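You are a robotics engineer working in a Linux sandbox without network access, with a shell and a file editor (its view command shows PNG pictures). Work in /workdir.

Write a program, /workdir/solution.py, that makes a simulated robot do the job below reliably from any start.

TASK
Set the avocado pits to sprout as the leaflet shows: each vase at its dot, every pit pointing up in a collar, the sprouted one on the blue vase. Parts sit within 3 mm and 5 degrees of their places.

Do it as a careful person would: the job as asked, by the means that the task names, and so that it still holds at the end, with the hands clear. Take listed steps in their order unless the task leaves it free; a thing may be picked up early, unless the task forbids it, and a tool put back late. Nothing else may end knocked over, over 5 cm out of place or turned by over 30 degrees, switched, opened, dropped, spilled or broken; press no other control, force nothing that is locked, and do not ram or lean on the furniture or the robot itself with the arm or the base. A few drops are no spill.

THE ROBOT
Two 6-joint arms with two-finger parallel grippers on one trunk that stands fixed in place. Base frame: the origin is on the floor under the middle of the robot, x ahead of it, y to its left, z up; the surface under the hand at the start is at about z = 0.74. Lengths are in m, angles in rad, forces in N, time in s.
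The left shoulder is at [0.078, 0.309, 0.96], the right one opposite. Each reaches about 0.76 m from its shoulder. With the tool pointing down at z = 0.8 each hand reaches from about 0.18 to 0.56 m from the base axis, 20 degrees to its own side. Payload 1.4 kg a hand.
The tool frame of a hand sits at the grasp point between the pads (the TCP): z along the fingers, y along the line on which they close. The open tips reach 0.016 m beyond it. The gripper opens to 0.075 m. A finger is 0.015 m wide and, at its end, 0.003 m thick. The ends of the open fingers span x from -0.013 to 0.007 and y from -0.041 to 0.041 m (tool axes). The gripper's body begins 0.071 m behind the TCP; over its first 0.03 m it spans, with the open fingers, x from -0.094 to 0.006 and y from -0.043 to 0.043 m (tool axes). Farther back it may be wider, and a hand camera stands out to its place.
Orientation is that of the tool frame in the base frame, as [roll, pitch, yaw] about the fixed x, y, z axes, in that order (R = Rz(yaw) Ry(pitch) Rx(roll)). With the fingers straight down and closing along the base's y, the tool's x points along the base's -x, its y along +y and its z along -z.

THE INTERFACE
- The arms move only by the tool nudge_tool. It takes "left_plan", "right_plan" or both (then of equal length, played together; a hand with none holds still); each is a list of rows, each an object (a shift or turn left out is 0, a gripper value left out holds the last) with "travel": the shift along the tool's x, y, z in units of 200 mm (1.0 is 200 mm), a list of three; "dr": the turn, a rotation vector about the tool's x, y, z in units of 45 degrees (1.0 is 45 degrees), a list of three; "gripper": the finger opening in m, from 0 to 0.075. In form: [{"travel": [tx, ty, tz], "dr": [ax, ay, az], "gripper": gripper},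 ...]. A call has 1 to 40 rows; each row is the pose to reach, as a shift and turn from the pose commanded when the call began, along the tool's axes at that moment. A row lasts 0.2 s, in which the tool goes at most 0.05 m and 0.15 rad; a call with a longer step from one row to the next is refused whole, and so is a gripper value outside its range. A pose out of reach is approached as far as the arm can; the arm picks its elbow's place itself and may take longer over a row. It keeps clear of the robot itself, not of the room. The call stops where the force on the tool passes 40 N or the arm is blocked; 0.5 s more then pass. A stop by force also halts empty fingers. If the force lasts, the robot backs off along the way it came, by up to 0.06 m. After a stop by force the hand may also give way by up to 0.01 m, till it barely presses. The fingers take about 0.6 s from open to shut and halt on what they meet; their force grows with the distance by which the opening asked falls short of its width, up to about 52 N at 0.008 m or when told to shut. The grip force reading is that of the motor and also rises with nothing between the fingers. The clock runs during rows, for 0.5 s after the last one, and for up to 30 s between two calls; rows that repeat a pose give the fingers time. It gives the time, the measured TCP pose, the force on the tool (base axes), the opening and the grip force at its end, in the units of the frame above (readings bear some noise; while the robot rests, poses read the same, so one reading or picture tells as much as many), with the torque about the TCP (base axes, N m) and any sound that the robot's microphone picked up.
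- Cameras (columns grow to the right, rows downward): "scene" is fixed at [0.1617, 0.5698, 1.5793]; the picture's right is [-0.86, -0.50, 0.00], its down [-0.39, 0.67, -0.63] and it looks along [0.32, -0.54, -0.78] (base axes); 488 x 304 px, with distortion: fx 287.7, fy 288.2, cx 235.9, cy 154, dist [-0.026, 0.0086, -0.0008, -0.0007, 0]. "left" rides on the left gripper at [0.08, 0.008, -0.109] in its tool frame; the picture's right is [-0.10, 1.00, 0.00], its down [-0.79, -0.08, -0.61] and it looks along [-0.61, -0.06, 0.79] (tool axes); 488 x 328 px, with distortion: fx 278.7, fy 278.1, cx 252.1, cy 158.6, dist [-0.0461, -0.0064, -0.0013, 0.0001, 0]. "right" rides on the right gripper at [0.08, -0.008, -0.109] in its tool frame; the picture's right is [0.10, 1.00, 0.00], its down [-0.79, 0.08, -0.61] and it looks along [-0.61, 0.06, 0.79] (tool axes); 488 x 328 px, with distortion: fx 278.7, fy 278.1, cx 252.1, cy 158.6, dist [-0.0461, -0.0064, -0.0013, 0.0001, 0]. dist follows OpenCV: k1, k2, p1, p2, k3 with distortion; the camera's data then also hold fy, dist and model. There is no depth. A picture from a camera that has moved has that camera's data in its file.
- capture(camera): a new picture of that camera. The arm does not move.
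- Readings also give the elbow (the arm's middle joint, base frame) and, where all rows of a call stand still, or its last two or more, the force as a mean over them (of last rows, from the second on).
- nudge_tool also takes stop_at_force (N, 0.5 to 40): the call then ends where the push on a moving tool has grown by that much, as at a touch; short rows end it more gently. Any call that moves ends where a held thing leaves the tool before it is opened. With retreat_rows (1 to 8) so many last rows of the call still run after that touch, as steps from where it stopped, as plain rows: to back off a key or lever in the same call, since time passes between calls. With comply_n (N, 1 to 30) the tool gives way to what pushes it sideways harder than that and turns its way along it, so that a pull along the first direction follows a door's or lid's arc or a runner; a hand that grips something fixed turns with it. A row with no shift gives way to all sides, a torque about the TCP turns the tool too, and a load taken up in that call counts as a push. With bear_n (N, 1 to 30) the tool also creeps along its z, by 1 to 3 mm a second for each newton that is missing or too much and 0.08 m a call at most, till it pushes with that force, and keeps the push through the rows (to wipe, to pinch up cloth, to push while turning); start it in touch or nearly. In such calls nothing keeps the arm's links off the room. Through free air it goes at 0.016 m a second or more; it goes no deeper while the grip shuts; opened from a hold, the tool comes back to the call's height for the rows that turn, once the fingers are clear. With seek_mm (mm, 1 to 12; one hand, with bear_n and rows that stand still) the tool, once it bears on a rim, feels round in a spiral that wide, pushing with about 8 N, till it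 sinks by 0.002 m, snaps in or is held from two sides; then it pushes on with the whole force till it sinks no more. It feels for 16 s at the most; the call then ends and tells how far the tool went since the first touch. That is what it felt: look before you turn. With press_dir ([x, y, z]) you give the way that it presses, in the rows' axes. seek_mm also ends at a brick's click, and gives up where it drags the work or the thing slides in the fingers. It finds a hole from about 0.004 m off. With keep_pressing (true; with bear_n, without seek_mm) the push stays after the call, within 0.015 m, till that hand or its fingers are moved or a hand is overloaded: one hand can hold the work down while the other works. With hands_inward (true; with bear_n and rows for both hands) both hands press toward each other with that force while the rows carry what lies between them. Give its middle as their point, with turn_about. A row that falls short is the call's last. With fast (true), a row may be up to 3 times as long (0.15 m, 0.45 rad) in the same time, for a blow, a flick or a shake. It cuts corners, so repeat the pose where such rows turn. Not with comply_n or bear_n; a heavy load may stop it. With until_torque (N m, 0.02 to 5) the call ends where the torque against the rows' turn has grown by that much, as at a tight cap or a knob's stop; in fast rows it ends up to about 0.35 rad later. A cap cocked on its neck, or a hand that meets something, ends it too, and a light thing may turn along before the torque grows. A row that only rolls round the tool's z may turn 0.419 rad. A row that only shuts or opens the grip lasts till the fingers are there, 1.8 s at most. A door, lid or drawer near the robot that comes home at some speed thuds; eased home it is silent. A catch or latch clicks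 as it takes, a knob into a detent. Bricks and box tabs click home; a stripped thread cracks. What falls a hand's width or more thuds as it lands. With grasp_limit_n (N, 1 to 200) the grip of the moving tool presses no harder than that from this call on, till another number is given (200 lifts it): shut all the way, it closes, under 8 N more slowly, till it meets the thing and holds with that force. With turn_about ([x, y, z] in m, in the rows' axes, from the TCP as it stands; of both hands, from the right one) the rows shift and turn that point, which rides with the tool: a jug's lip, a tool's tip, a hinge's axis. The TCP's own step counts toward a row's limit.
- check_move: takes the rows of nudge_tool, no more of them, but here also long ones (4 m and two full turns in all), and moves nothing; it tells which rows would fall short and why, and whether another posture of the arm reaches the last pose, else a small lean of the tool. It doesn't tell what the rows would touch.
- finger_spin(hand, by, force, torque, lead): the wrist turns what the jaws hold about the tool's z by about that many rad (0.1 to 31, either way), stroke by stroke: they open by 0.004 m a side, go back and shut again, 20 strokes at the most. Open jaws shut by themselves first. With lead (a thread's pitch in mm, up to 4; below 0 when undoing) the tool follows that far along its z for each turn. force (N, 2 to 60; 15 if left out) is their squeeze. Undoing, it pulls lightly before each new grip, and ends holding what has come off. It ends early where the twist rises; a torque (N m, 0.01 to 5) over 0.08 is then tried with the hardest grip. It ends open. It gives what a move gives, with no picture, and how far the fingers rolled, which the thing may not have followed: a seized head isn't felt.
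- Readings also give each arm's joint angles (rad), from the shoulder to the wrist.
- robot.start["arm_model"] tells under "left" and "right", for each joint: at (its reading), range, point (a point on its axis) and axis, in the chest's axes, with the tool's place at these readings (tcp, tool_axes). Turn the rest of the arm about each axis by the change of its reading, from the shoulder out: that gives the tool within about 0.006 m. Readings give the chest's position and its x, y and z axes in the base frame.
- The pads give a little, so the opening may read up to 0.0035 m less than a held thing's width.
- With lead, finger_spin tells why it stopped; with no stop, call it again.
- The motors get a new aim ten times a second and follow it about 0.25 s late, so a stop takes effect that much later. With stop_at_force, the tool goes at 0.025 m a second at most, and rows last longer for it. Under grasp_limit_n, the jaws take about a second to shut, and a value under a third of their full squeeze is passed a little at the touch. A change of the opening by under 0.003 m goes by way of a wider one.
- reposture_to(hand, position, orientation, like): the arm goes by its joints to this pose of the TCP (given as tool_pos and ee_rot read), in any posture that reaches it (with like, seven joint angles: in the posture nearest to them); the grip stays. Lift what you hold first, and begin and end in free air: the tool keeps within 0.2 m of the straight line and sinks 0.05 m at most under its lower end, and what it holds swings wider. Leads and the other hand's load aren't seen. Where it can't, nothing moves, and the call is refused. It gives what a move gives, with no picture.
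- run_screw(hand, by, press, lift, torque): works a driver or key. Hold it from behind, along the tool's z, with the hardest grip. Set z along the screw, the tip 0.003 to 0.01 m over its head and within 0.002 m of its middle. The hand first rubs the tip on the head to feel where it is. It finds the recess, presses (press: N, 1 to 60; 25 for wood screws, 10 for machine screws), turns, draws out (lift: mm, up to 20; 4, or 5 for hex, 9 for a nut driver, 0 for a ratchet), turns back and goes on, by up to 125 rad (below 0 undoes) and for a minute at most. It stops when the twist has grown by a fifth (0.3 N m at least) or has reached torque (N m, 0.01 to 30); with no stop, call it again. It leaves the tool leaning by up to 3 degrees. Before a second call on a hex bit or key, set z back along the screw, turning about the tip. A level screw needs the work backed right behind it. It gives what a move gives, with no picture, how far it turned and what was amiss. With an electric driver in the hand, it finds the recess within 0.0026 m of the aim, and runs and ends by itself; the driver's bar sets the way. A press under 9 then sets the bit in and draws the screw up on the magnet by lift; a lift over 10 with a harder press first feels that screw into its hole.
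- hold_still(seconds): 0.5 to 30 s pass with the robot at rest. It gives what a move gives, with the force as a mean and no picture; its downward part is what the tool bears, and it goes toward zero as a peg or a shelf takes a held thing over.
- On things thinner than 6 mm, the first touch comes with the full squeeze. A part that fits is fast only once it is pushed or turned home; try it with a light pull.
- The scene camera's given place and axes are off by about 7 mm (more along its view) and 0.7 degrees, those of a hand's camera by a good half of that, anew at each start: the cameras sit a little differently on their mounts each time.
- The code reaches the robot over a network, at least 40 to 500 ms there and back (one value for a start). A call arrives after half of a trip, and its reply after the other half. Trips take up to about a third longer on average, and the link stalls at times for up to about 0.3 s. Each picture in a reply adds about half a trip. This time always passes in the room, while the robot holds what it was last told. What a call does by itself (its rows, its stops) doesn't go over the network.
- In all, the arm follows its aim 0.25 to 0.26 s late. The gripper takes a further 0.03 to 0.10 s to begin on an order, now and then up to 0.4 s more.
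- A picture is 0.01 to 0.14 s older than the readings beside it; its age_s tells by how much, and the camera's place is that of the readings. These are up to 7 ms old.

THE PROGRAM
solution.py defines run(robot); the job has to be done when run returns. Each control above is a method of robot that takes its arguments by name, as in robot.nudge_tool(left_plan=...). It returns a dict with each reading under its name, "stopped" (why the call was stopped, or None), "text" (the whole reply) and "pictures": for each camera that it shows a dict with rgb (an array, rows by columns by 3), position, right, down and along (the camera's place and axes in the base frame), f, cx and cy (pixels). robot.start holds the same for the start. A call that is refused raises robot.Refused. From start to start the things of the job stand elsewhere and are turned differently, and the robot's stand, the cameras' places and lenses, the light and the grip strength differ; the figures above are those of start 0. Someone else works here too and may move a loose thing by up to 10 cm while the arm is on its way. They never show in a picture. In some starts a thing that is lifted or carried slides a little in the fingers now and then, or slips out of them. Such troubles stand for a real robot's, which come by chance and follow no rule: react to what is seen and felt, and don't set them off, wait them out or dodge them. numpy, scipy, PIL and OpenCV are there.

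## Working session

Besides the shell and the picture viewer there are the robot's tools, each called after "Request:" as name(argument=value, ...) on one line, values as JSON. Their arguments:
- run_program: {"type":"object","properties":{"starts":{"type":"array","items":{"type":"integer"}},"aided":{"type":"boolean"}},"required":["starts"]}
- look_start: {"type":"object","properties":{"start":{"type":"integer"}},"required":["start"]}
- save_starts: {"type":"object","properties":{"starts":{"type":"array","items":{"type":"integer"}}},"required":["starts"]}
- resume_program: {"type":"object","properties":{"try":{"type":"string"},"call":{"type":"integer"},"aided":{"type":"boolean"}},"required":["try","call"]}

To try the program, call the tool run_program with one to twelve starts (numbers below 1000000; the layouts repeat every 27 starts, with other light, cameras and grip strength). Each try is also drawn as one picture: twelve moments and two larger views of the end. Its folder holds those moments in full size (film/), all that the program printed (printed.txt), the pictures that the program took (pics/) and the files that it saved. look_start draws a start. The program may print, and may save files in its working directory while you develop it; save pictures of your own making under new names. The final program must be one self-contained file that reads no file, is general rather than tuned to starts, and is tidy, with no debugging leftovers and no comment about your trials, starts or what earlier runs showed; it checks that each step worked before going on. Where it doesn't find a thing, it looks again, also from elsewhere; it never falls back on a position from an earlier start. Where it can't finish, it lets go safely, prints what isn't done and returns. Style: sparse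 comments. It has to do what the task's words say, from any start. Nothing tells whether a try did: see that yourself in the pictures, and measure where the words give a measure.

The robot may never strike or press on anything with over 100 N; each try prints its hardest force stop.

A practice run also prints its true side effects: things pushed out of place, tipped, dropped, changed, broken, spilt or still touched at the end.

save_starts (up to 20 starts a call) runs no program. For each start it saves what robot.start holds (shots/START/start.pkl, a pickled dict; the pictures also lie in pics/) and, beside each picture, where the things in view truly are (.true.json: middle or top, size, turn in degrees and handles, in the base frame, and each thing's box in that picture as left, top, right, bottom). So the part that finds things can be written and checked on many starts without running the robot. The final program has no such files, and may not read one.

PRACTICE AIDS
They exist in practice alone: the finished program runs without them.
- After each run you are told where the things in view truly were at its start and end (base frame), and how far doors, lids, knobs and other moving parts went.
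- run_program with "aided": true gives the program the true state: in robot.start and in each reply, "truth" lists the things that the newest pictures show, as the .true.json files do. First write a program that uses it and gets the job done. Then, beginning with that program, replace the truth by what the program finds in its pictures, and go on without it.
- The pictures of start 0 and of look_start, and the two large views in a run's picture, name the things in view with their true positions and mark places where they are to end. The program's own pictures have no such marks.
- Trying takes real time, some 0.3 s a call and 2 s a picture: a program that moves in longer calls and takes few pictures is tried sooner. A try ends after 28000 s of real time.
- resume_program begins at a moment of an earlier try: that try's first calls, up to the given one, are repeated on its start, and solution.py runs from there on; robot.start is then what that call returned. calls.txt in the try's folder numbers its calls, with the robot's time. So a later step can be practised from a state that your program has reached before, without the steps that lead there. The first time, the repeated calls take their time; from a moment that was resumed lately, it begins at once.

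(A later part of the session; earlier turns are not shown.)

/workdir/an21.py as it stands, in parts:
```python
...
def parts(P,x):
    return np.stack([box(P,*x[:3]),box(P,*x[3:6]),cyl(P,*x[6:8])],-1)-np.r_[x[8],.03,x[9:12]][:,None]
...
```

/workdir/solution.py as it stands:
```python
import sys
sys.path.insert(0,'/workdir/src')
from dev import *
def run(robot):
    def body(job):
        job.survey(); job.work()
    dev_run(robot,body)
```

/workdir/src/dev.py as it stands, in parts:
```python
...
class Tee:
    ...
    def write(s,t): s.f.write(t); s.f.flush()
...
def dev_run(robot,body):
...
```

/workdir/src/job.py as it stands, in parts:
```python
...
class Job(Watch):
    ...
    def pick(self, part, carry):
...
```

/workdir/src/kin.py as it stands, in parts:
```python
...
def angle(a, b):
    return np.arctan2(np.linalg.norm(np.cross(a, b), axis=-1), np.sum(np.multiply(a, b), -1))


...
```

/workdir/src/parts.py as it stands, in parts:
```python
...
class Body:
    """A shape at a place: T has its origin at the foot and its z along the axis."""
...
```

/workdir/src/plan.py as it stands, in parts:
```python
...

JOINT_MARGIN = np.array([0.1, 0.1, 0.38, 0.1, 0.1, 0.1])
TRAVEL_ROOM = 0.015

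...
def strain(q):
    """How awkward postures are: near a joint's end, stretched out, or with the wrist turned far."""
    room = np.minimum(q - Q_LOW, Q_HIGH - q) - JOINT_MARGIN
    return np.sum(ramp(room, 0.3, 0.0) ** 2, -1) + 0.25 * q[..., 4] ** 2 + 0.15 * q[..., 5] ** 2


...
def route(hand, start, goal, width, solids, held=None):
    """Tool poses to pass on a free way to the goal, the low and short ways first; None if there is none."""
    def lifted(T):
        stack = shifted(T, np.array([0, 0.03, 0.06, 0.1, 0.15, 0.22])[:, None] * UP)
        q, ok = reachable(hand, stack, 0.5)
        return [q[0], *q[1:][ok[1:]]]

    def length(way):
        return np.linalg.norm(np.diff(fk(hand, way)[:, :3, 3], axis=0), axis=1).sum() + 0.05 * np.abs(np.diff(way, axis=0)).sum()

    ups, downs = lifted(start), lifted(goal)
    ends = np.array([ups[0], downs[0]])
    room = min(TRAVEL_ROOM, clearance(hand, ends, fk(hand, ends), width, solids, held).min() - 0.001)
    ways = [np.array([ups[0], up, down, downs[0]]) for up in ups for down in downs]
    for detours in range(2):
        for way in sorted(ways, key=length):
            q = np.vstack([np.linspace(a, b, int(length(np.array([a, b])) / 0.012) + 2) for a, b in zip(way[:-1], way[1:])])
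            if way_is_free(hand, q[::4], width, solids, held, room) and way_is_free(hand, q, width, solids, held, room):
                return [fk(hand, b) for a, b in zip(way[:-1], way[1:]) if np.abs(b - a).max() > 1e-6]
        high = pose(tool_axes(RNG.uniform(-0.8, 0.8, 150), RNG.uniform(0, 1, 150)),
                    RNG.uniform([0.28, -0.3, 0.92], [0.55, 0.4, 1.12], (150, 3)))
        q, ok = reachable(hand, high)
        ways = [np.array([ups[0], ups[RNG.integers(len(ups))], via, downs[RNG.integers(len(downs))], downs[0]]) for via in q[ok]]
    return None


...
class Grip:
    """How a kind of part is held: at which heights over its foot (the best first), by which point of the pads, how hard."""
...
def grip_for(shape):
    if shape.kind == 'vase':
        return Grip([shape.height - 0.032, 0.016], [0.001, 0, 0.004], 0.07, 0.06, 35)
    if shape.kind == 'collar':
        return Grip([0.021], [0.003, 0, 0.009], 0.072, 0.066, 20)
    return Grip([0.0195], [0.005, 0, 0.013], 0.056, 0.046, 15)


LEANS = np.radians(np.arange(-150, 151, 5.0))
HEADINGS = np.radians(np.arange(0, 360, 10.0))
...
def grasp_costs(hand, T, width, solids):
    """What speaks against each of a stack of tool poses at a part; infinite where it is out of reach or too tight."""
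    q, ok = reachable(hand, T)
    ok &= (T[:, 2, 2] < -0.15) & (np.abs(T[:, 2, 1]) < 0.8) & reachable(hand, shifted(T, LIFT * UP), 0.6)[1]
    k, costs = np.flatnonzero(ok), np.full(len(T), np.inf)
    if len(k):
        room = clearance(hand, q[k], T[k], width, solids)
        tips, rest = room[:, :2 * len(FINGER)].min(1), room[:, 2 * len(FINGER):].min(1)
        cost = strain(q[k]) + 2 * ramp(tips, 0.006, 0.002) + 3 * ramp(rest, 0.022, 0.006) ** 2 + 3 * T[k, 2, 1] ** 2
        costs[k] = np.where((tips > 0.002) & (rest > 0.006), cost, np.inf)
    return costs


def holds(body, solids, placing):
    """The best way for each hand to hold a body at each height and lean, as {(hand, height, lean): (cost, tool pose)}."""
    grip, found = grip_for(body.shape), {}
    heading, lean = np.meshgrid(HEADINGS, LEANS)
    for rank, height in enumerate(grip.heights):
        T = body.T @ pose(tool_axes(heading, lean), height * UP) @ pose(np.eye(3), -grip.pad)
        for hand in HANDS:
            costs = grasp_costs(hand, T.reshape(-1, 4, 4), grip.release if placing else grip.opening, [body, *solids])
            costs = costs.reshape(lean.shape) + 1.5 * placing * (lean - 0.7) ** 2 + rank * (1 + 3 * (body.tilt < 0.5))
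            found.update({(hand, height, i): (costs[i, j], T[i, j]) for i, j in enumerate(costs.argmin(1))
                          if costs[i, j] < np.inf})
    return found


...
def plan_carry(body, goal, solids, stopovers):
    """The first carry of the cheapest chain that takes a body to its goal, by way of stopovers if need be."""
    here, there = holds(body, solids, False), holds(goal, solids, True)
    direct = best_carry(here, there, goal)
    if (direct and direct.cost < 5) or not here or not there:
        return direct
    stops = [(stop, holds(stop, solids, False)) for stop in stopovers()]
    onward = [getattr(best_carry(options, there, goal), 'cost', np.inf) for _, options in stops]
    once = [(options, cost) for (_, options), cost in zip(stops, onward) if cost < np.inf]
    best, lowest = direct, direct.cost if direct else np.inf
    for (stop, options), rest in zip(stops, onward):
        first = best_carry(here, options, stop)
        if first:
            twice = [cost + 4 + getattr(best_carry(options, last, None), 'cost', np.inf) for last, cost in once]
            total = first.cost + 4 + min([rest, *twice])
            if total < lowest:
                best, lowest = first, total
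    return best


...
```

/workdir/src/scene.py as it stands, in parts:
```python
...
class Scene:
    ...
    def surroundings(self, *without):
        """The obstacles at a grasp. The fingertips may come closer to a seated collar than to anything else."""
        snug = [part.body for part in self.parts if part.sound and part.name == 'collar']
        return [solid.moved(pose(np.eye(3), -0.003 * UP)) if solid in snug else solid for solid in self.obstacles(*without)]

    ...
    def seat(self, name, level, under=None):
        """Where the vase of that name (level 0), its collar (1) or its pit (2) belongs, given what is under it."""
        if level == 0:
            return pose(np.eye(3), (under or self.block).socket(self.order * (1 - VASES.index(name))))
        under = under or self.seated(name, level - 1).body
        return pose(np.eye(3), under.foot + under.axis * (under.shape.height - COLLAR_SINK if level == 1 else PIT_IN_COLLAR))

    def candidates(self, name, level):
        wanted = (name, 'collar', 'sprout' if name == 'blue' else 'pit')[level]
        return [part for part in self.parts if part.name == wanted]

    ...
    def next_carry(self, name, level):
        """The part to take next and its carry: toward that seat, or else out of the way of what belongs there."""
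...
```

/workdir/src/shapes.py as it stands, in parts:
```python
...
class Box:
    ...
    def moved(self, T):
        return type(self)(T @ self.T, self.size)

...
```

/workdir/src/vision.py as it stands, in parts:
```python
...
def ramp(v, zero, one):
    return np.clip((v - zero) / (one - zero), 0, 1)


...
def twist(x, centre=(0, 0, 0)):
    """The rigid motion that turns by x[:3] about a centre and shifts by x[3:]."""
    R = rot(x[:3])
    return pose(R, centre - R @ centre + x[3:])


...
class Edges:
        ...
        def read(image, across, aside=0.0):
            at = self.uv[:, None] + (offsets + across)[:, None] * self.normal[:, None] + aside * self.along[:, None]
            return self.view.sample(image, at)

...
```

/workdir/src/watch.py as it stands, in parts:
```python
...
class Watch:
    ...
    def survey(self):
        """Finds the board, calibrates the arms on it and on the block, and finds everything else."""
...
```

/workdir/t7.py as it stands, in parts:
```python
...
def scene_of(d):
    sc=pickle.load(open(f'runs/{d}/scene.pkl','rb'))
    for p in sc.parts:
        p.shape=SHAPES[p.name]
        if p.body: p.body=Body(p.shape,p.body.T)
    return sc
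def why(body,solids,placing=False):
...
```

```bash
cd /workdir; python - <<'E'
import re
def sub(f,a,b,c=1):
    s=open(f).read(); assert a in s,(f,a); open(f,'w').write(s.replace(a,b,c))
sub('src/plan.py',"return Grip([shape.height - 0.032, 0.016], [0.001, 0, 0.004], 0.07, 0.06, 35)","return Grip([shape.height - 0.032, 0.016], [0.002, 0, 0.008], 0.063, 0.058, 35)")
sub('src/plan.py','''    def length(way):
        return np.linalg.norm(np.diff(fk(hand, way)[:, :3, 3], axis=0), axis=1).sum() + 0.05 * np.abs(np.diff(way, axis=0)).sum()
''','''    def length(way):
        return np.linalg.norm(np.diff(fk(hand, way)[:, :3, 3], axis=0), axis=1).sum() + 0.05 * np.abs(np.diff(way, axis=0)).sum()

    def cost(way):
        P = fk(hand, way[1:-1])[:, :3, 3]
        skimming = np.maximum(SAFE_HEIGHT - P[:, 2], 0).sum() * ramp(np.linalg.norm(P[-1] - P[0]), 0.03, 0.1)
        return length(way) + (0 if held else 3 * skimming)
''')
sub('src/plan.py',"sorted(ways, key=length)","sorted(ways, key=cost)")
sub('src/plan.py','''"""Tool poses to pass on a free way to the goal, the low and short ways first; None if there is none."""''','''"""Tool poses on a free way to the goal, or None. A load is carried low; an empty hand keeps above the parts."""''')
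sub('src/plan.py',"TRAVEL_ROOM = 0.015","TRAVEL_ROOM, SAFE_HEIGHT = 0.015, TABLE_Z + 0.15")
E
cat > main_dev.py <<'E'
import sys
sys.path.insert(0,'/workdir/src')
from dev import *
def run(robot):
    def body(job):
        job.survey()
    dev_run(robot,body)
E
cp main_dev.py solution.py
```

```text
(no output)
```

Request:
run_program(starts=[7,15,24], aided=true)

```text
start 7: the program ran to its end; ended at 83 s after 36 calls; force stops 0; side effects: none; picture: runs/017_start7/film.png
truly, at the start (base frame, m): stone vase block middle [0.546, 0.033, 0.767], turned 88.0 degrees; orange sprouting vase middle [0.51, 0.293, 0.787], turned 127.0 degrees; white pit collar middle [0.378, 0.118, 0.765], turned -38.0 degrees; plain avocado pit middle [0.445, -0.21, 0.781], turned -90.0 degrees; green sprouting vase middle [0.423, 0.226, 0.797], turned -46.0 degrees; white pit collar middle [0.38, 0.028, 0.765], turned 58.0 degrees; plain avocado pit middle [0.525, -0.275, 0.781], turned -90.0 degrees; blue sprouting vase middle [0.647, 0.409, 0.763], turned 179.0 degrees; white pit collar middle [0.335, -0.071, 0.753], turned -168.0 degrees; sprouted avocado pit middle [0.606, -0.21, 0.801], turned -90.0 degrees; short slate board middle [0.525, 0.0, 0.751], turned -90.0 degrees
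truly, at the end (base frame, m): stone vase block middle [0.546, 0.033, 0.767], turned 88.0 degrees; orange sprouting vase middle [0.51, 0.293, 0.787], turned 127.0 degrees; white pit collar middle [0.378, 0.118, 0.765], turned -38.0 degrees; plain avocado pit middle [0.445, -0.21, 0.781], turned -90.0 degrees; green sprouting vase middle [0.423, 0.226, 0.797], turned -46.0 degrees; white pit collar middle [0.38, 0.028, 0.765], turned 58.0 degrees; plain avocado pit middle [0.525, -0.275, 0.781], turned -90.0 degrees; blue sprouting vase middle [0.647, 0.409, 0.763], turned 179.0 degrees; white pit collar middle [0.335, -0.071, 0.753], turned -168.0 degrees; sprouted avocado pit middle [0.606, -0.21, 0.801], turned -90.0 degrees; short slate board middle [0.525, 0.0, 0.751], turned -90.0 degrees; red tape gun middle [0.374, 0.669, 0.769], turned 10.0 degrees; sprouter leaflet middle [0.814, 0.068, 0.873], turned -90.0 degrees
cpu 10 pics 16 done 000000000 trouble 0 [0]dots [0. 0. 0.]

start 15: the program ran to its end; ended at 135 s after 50 calls; force stops 0; side effects: none; picture: runs/017_start15/film.png
truly, at the start (base frame, m): stone vase block middle [0.555, 0.05, 0.767], turned -90.0 degrees; orange sprouting vase middle [0.571, 0.375, 0.787], turned 21.0 degrees; white pit collar middle [0.435, 0.14, 0.765], turned -90.0 degrees; plain avocado pit middle [0.445, -0.16, 0.781], turned -90.0 degrees; green sprouting vase middle [0.428, 0.214, 0.797], turned 133.0 degrees; white pit collar middle [0.349, 0.119, 0.753], turned -104.0 degrees; plain avocado pit middle [0.525, -0.225, 0.781], turned -90.0 degrees; blue sprouting vase middle [0.759, 0.28, 0.764], turned -94.0 degrees; white pit collar middle [0.399, -0.027, 0.765], turned 162.0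 degrees; sprouted avocado pit middle [0.606, -0.16, 0.801], turned -90.0 degrees; red tape gun middle [0.374, 0.719, 0.769], turned 10.0 degrees
truly, at the end (base frame, m): stone vase block middle [0.555, 0.05, 0.767], turned -90.0 degrees; orange sprouting vase middle [0.571, 0.375, 0.787], turned 21.0 degrees; white pit collar middle [0.435, 0.14, 0.765], turned -90.0 degrees; plain avocado pit middle [0.445, -0.16, 0.781], turned -90.0 degrees; green sprouting vase middle [0.428, 0.214, 0.797], turned 133.0 degrees; white pit collar middle [0.349, 0.119, 0.753], turned -104.0 degrees; plain avocado pit middle [0.525, -0.225, 0.781], turned -90.0 degrees; blue sprouting vase middle [0.759, 0.28, 0.764], turned -94.0 degrees; white pit collar middle [0.399, -0.027, 0.765], turned 162.0 degrees; sprouted avocado pit middle [0.606, -0.16, 0.801], turned -90.0 degrees; short slate board middle [0.525, 0.05, 0.751], turned -90.0 degrees; sprouter leaflet middle [0.809, 0.015, 0.873], turned -92.0 degrees; red tape gun middle [0.374, 0.719, 0.769], turned 10.0 degrees
cpu 27 pics 22 done 000000000 trouble 0 [3]dots [0.3 0.6 0.4]

start 24: the program ran to its end; ended at 81 s after 36 calls; force stops 0; side effects: none; picture: runs/017_start24/film.png
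truly, at the start (base frame, m): stone vase block middle [0.533, 0.102, 0.767], turned 88.0 degrees; orange sprouting vase middle [0.513, 0.324, 0.787], turned 39.0 degrees; white pit collar middle [0.404, 0.113, 0.765], turned 31.0 degrees; plain avocado pit middle [0.445, -0.21, 0.781], turned -90.0 degrees; green sprouting vase middle [0.441, 0.224, 0.797], turned -19.0 degrees; white pit collar middle [0.435, 0.0, 0.765], turned -90.0 degrees; plain avocado pit middle [0.525, -0.275, 0.781], turned -90.0 degrees; blue sprouting vase middle [0.765, 0.235, 0.764], turned -91.0 degrees; white pit collar middle [0.359, -0.021, 0.758], turned -90.0 degrees; sprouted avocado pit middle [0.606, -0.21, 0.801], turned -90.0 degrees; short slate board middle [0.525, 0.0, 0.751], turned -90.0 degrees
truly, at the end (base frame, m): stone vase block middle [0.533, 0.102, 0.767], turned 88.0 degrees; orange sprouting vase middle [0.513, 0.324, 0.787], turned 39.0 degrees; white pit collar middle [0.404, 0.113, 0.765], turned 31.0 degrees; plain avocado pit middle [0.445, -0.21, 0.781], turned -90.0 degrees; green sprouting vase middle [0.441, 0.224, 0.797], turned -19.0 degrees; white pit collar middle [0.435, 0.0, 0.765], turned -90.0 degrees; plain avocado pit middle [0.525, -0.275, 0.781], turned -90.0 degrees; blue sprouting vase middle [0.765, 0.235, 0.764], turned -91.0 degrees; white pit collar middle [0.359, -0.021, 0.758], turned -90.0 degrees; sprouted avocado pit middle [0.606, -0.21, 0.801], turned -90.0 degrees; short slate board middle [0.525, 0.0, 0.751], turned -90.0 degrees; sprouter leaflet middle [0.802, -0.015, 0.873], turned -86.0 degrees; red tape gun middle [0.374, 0.669, 0.769], turned 10.0 degrees
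cpu 11 pics 16 done 000000000 trouble 0 [0]dots [0. 0. 0.]
```

```bash
cd /workdir; export OMP_NUM_THREADS=1 OPENBLAS_NUM_THREADS=1; cat runs/017_start15/full.txt | cut -c1-170; cat > t9.py <<'E'
from t7 import *
for d in sys.argv[1:]:
    sc=scene_of(d); print(d,sc.leaflet.centre*1e3,np.degrees(np.arctan2(sc.leaflet.T[1,0],sc.leaflet.T[0,0])))
    for p in sc.parts: print('  ',p.name,p.body and (p.body.centre*1e3,p.body.axis,round(p.merit,2)))
    p=sc.parts[2]; why(p.body,sc.surroundings(p)); r=sc.next_carry('blue',0); print(r and (r[0].name,r[1].hand,r[1].cost,r[1].height))
E
python t9.py 017_start7 017_start15 017_start24
```

```text
calibration [0.92 0.87 0.83 0.87 0.87 0.82 0.92 0.88 0.93 0.85 0.94 0.89]
   ? orange [0.56 0.38 0.75] (0.57, 0.57, 5, False)
   ? orange [ 0.44 -0.16  0.75] (0.22, 0.2, 99, False)
   ? orange [ 0.52 -0.22  0.75] (0.24, 0.16, 95, False)
   ? orange [ 0.61 -0.16  0.75] (0.29, 0.16, 86, False)
   ? green [0.42 0.22 0.75] (0.72, 0.8, 0, False)
   ? blue [0.74 0.29 0.74] (0.82, 0.74, 90, False)
   ? collar [ 0.41 -0.03  0.75] (0.82, 0.45, 1, False)
   ? collar [0.44 0.14 0.75] (0.72, 0.33, 1, False)
   ? collar [0.35 0.14 0.74] (0.76, 0.31, 0, False)
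   ? collar [0.55 0.11 0.78] (0.51, 0.34, 47, False)
   ? collar [0.78 0.23 0.74] (0.17, 0.16, 30, False)
   ? collar [0.56 0.02 0.78] (0.39, 0.32, 48, False)
   ? pit [ 0.44 -0.16  0.75] (0.88, 0.88, 1, False)
   ? pit [ 0.53 -0.22  0.75] (0.84, 0.81, 3, False)
   ? pit [ 0.6  -0.15  0.75] (0.72, 0.76, 1, False)
   ? pit [0.68 0.58 0.74] (0.08, 0.0, 0, False)
   leaf 0.0
   leaf 0.0
   leaf 0.8213456273078918
   confirm orange [0.56 0.38 0.79] 0.57 [(0.7, 0.67, 0)]
[0]   confirm collar [0.43 0.14 0.77] 0.6 [(0.78, 0.3, 0), (0.78, 0.33, 0)]
[1]   confirm collar [0.34 0.12 0.75] 0.6 [(0.8, 0.22, 0), (0.67, 0.45, 180)]
[2]   confirm sprout [ 0.6  -0.15  0.78] 0.72 [(0.8, 0.78, 0)]
[3]dots [0.3 0.6 0.4]
017_start7 [797.01  76.46 876.  ] 89.9483472757597
   orange (array([512.63, 300.32, 786.7 ]), array([0., 0., 1.]), 0.7)
   green (array([424.68, 232.21, 796.7 ]), array([0., 0., 1.]), 0.72)
   blue (array([648.44, 418.45, 762.75]), array([ 0.01,  1.  , -0.02]), 0.83)
   collar (array([382.81,  33.35, 765.  ]), array([0., 0., 1.]), 0.8)
   collar (array([338.52, -65.83, 753.  ]), array([0., 0., 1.]), 0.78)
   collar (array([380.01, 123.34, 780.66]), array([ 0.01,  0.01, -1.  ]), 0.65)
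   pit (array([ 449.63, -204.08,  780.75]), array([0., 0., 1.]), 0.87)
   pit (array([ 529.7 , -268.57,  780.75]), array([0., 0., 1.]), 0.82)
   sprout (array([ 610.56, -203.95,  780.75]), array([0., 0., 1.]), 0.75)
0.07740000000000001 left 281 128 128
    [250.  -90.   21.2] tips 2.3 rest 39.1 -163 [0.19 1.18 0.89 0.71 0.09 1.75]
    [250.   -95.    21.52] tips 2.3 rest 32.7 -164 [ 0.16  1.18  0.92  0.67 -0.01  1.72]
    [ 250.   -100.     22.91] tips 2.1 rest 26.9 -164 [ 0.13  1.18  0.93  0.64 -0.11  1.7 ]
0.016 left 301 141 141
    [70.  90.  21.2] tips 3.4 rest 39.1 -234 [ 0.24  1.23  0.79  0.76  0.11 -1.34]
    [250.  -90.   21.2] tips 3.4 rest 36.7 -163 [0.07 1.13 0.99 0.65 0.05 1.64]
    [250.   -95.    21.52] tips 3.3 rest 37.4 -164 [ 0.04  1.14  0.99  0.64 -0.05  1.62]
('blue', 'left', np.float64(2.956918783346476), np.float64(0.07740000000000001))
017_start15 [784.69  24.39 876.32] 88.61592592666109
   orange (array([562.02, 381.16, 786.7 ]), array([0., 0., 1.]), 0.57)
   green (array([420.57, 218.31, 796.7 ]), array([0., 0., 1.]), 0.72)
   blue (array([750.85, 287.69, 764.79]), array([ 1.  , -0.05, -0.01]), 0.82)
   collar (array([394.55, -23.26, 765.  ]), array([0., 0., 1.]), 0.82)
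   collar (array([428.72, 143.75, 765.  ]), array([0., 0., 1.]), 0.6)
   collar (array([343.58, 121.19, 769.09]), array([ 0.01, -0.  , -1.  ]), 0.6)
   pit (array([ 442.42, -155.47,  780.75]), array([0., 0., 1.]), 0.88)
   pit (array([ 522.97, -219.4 ,  780.75]), array([0., 0., 1.]), 0.84)
   sprout (array([ 602.67, -154.28,  780.75]), array([0., 0., 1.]), 0.72)
0.07740000000000001 left 28 6 6
    [ 10.   150.    66.84] tips -4.3 rest -4.2 -163 [-0.15  1.5   0.64 -0.13 -0.41  0.57]
    [  0.   150.    63.76] tips -2.6 rest -6.3 7 [-0.12  1.46  0.68 -0.08 -0.3   0.42]
    [350.   150.    61.46] tips -1.5 rest -8.2 7 [-0.08  1.43  0.69 -0.04 -0.19  0.28]
0.016 left 109 44 44
    [320.   135.    45.66] tips 8.0 rest 26.3 -236 [ 0.04  1.25  0.84  0.27  0.2  -0.07]
    [330.   135.    44.64] tips 8.0 rest 28.3 -236 [-0.01  1.24  0.87  0.26  0.04  0.02]
    [340.   135.    45.36] tips 8.0 rest 29.3 -236 [-0.05  1.23  0.88  0.24 -0.11  0.11]
('blue', 'left', np.float64(2.3012833185728114), 0.016)
017_start24 [789.35  -4.96 875.8 ] 94.62345040259326
   orange (array([515.09, 330.47, 786.7 ]), array([0., 0., 1.]), 0.67)
   green (array([444.01, 229.23, 796.7 ]), array([0., 0., 1.]), 0.76)
   blue (array([766.15, 245.31, 764.79]), array([1., 0., 0.]), 0.8)
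   collar (array([365.27, -16.98, 758.  ]), array([-0.48, -0.02,  0.88]), 0.79)
   collar (array([441.38,   5.15, 765.  ]), array([0., 0., 1.]), 0.69)
   collar (array([408.54, 117.88, 765.  ]), array([0., 0., 1.]), 0.63)
   pit (array([ 454.93, -204.65,  780.75]), array([0., 0., 1.]), 0.88)
   pit (array([ 536.  , -268.66,  780.75]), array([0., 0., 1.]), 0.88)
   sprout (array([ 616.52, -202.2 ,  780.75]), array([0., 0., 1.]), 0.78)
0.07740000000000001 left 7 0 0
0.016 left 95 38 38
    [330.  135.   52.7] tips -1.4 rest -1.3 -233 [ 0.04  1.36  0.73  0.2   0.4  -0.37]
    [320.   135.    57.71] tips -5.3 rest 1.6 -233 [ 0.08  1.4   0.73  0.12  0.54 -0.49]
    [340.   135.    48.77] tips 3.2 rest -3.4 7 [-0.    1.34  0.71  0.27  0.25 -0.26]
None
```

```bash
cd /workdir; export OMP_NUM_THREADS=1 OPENBLAS_NUM_THREADS=1; cat > t9.py <<'E'
from t7 import *
import plan,t7
sc=scene_of('017_start24'); p=sc.parts[2]
for n in ('orange','green'):
    q=sc.candidates(n,0)[0]; q.body=Body(q.shape,sc.seat(n,0)); q.sound=True
print(sc.block.centre, sc.order)
t7.HEADINGS=np.radians(np.arange(0,360,5.)); t7.LEANS=np.radians(np.arange(100,151,2.5))
for m in (.38,.25):
  JOINT_MARGIN[2]=m
  t7.grip_for=lambda s: Grip([0.016,.010], [0.002, 0, 0.008], 0.06, 0.058, 35)
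  print(m); why(p.body,sc.surroundings(p))
E
python t9.py
```

```text
[0.54 0.11 0.77] -1
0.38
0.016 left 194 129 129
    [325.   135.    55.09] tips -2.6 rest 0.1 -233 [ 0.06  1.37  0.73  0.16  0.47 -0.43]
    [320.   135.    57.71] tips -4.3 rest 1.6 -233 [ 0.08  1.4   0.73  0.12  0.54 -0.49]
    [330.  135.   52.7] tips -0.7 rest -1.3 7 [ 0.04  1.36  0.73  0.2   0.4  -0.37]
0.01 left 226 146 146
    [330.  132.5  50.8] tips -0.7 rest 3.8 -233 [ 0.05  1.37  0.68  0.29  0.42 -0.35]
    [335.   132.5   48.52] tips 1.4 rest 2.9 -233 [ 0.02  1.36  0.67  0.32  0.34 -0.3 ]
    [340.   132.5   46.57] tips 3.7 rest 2.3 7 [ 0.    1.35  0.66  0.35  0.26 -0.25]
0.25
0.016 left 223 145 145
    [330.  132.5  50.8] tips -0.7 rest 3.9 -233 [ 0.05  1.43  0.55  0.35  0.42 -0.35]
    [335.   132.5   48.52] tips 1.4 rest 3.0 -233 [ 0.02  1.42  0.54  0.39  0.34 -0.3 ]
    [340.   132.5   46.57] tips 3.7 rest 2.4 7 [ 0.    1.42  0.53  0.42  0.26 -0.25]
0.01 left 246 153 152
    [330.  132.5  50.8] tips -0.7 rest 3.8 -233 [ 0.05  1.37  0.68  0.29  0.42 -0.35]
    [335.   132.5   48.52] tips 1.4 rest 2.9 -233 [ 0.02  1.36  0.67  0.32  0.34 -0.3 ]
    [  0.   132.5   42.74] tips 4.1 rest 2.7 7 [-0.09  1.38  0.56  0.46 -0.06 -0.08]
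```

```bash
cd /workdir; export OMP_NUM_THREADS=1 OPENBLAS_NUM_THREADS=1; python - <<'E'
def sub(f,a,b,c=1):
    s=open(f).read(); assert a in s,(f,a); open(f,'w').write(s.replace(a,b,c))
sub('src/plan.py',"Grip([shape.height - 0.032, 0.016], [0.002, 0, 0.008], 0.063, 0.058, 35)","Grip([shape.height - 0.032, 0.018, 0.009], [0.002, 0, 0.008], 0.062, 0.058, 35)")
sub('src/plan.py','''        cost = strain(q[k]) + 2 * ramp(tips, 0.006, 0.002) + 3 * ramp(rest, 0.022, 0.006) ** 2 + 3 * T[k, 2, 1] ** 2
        costs[k] = np.where((tips > 0.002) & (rest > 0.006), cost, np.inf)''','''        squeeze = 2 * ramp(tips, 0.006, 0.002) + 3 * ramp(rest, 0.022, 0.006) ** 2 + 8 * ramp(rest, 0.006, 0.001)
        costs[k] = np.where((tips > 0.0015) & (rest > 0.001), strain(q[k]) + squeeze + 3 * T[k, 2, 1] ** 2, np.inf)''')
sub('src/plan.py',"JOINT_MARGIN = np.array([0.1, 0.1, 0.38, 0.1, 0.1, 0.1])","JOINT_MARGIN = np.array([0.1, 0.1, 0.3, 0.1, 0.1, 0.1])")
E
cat > t9.py <<'E'
from t7 import *
sc=scene_of('017_start24'); p=sc.parts[2]; b=p.body
for n in ('orange','green'):
    q=sc.candidates(n,0)[0]; q.body=Body(q.shape,sc.seat(n,0)); q.sound=True
rng=np.random.default_rng(0)
for i in range(8):
    p.body=b.moved(twist(np.r_[0,0,rng.normal()*.02,rng.normal(size=2)*.002,-.0013],b.centre)); t=time.time()
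    r=sc.next_carry('blue',0); print(r and (r[0].name,r[1].hand,round(r[1].cost,1),r[1].height,np.degrees(angle(r[1].pick[:3,2],-UP)).round(),r[1].landing.centre,r[1].landing.axis),'%.0fs'%(time.time()-t))
E
python t9.py
```

```text
None 1s
None 1s
None 1s
None 1s
('blue', 'left', np.float64(15.6), 0.018, np.float64(49.0), array([0.42, 0.41, 0.76]), array([ 0.87, -0.5 ,  0.  ])) 3s
None 1s
None 1s
('blue', 'left', np.float64(12.5), 0.009, np.float64(44.0), array([0.42, 0.41, 0.76]), array([ 0.87, -0.5 ,  0.  ])) 3s
```

```bash
cd /workdir; export OMP_NUM_THREADS=1 OPENBLAS_NUM_THREADS=1; python - <<'E'
def sub(f,a,b,c=1):
    s=open(f).read(); assert a in s,(f,a); open(f,'w').write(s.replace(a,b,c))
sub('src/plan.py','''def holds(body, solids, placing):''','''def holds(body, solids, placing=False, fine=False):''')
sub('src/plan.py','''    heading, lean = np.meshgrid(HEADINGS, LEANS)
''','''    heading, lean = np.meshgrid(HEADINGS, LEANS)
    if fine:
        heading, lean = np.hstack([(heading + a, lean + b) for a in (0, 0.087) for b in (-0.03, 0, 0.03)]).reshape(2, 6, *lean.shape)
''')
s=open('src/plan.py').read()
s=s.replace('''        heading, lean = np.hstack([(heading + a, lean + b) for a in (0, 0.087) for b in (-0.03, 0, 0.03)]).reshape(2, 6, *lean.shape)
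''','''        heading, lean = np.concatenate([(heading + a, lean + b) for a in (0, 0.087) for b in (-0.03, 0, 0.03)], axis=2)
''')
s=s.replace("here, there = holds(body, solids, False), holds(goal, solids, True)","here, there = holds(body, solids, fine=body.tilt > 0.3), holds(goal, solids, placing=True)")
s=s.replace("holds(stop, solids, False)","holds(stop, solids)").replace("here = holds(body, solids, False)","here = holds(body, solids, fine=body.tilt > 0.3)")
open('src/plan.py','w').write(s)
E
python t9.py
```

```text
('blue', 'left', np.float64(12.9), 0.009, np.float64(42.0), array([0.42, 0.41, 0.76]), array([ 0.87, -0.5 ,  0.  ])) 3s
('blue', 'left', np.float64(13.0), 0.009, np.float64(42.0), array([0.42, 0.41, 0.76]), array([ 0.87, -0.5 ,  0.  ])) 3s
('blue', 'left', np.float64(15.7), 0.009, np.float64(43.0), array([0.42, 0.41, 0.76]), array([ 0.87, -0.5 ,  0.  ])) 3s
('blue', 'left', np.float64(9.3), 0.009, np.float64(44.0), array([0.42, 0.41, 0.76]), array([ 0.87, -0.5 ,  0.  ])) 3s
('blue', 'left', np.float64(8.6), 0.009, np.float64(43.0), array([0.42, 0.41, 0.76]), array([ 0.87, -0.5 ,  0.  ])) 3s
('blue', 'left', np.float64(12.0), 0.009, np.float64(43.0), array([0.42, 0.41, 0.76]), array([ 0.87, -0.5 ,  0.  ])) 3s
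('blue', 'left', np.float64(15.7), 0.009, np.float64(44.0), array([0.42, 0.41, 0.76]), array([ 0.87, -0.5 ,  0.  ])) 3s
('blue', 'left', np.float64(12.5), 0.009, np.float64(44.0), array([0.42, 0.41, 0.76]), array([ 0.87, -0.5 ,  0.  ])) 3s
```

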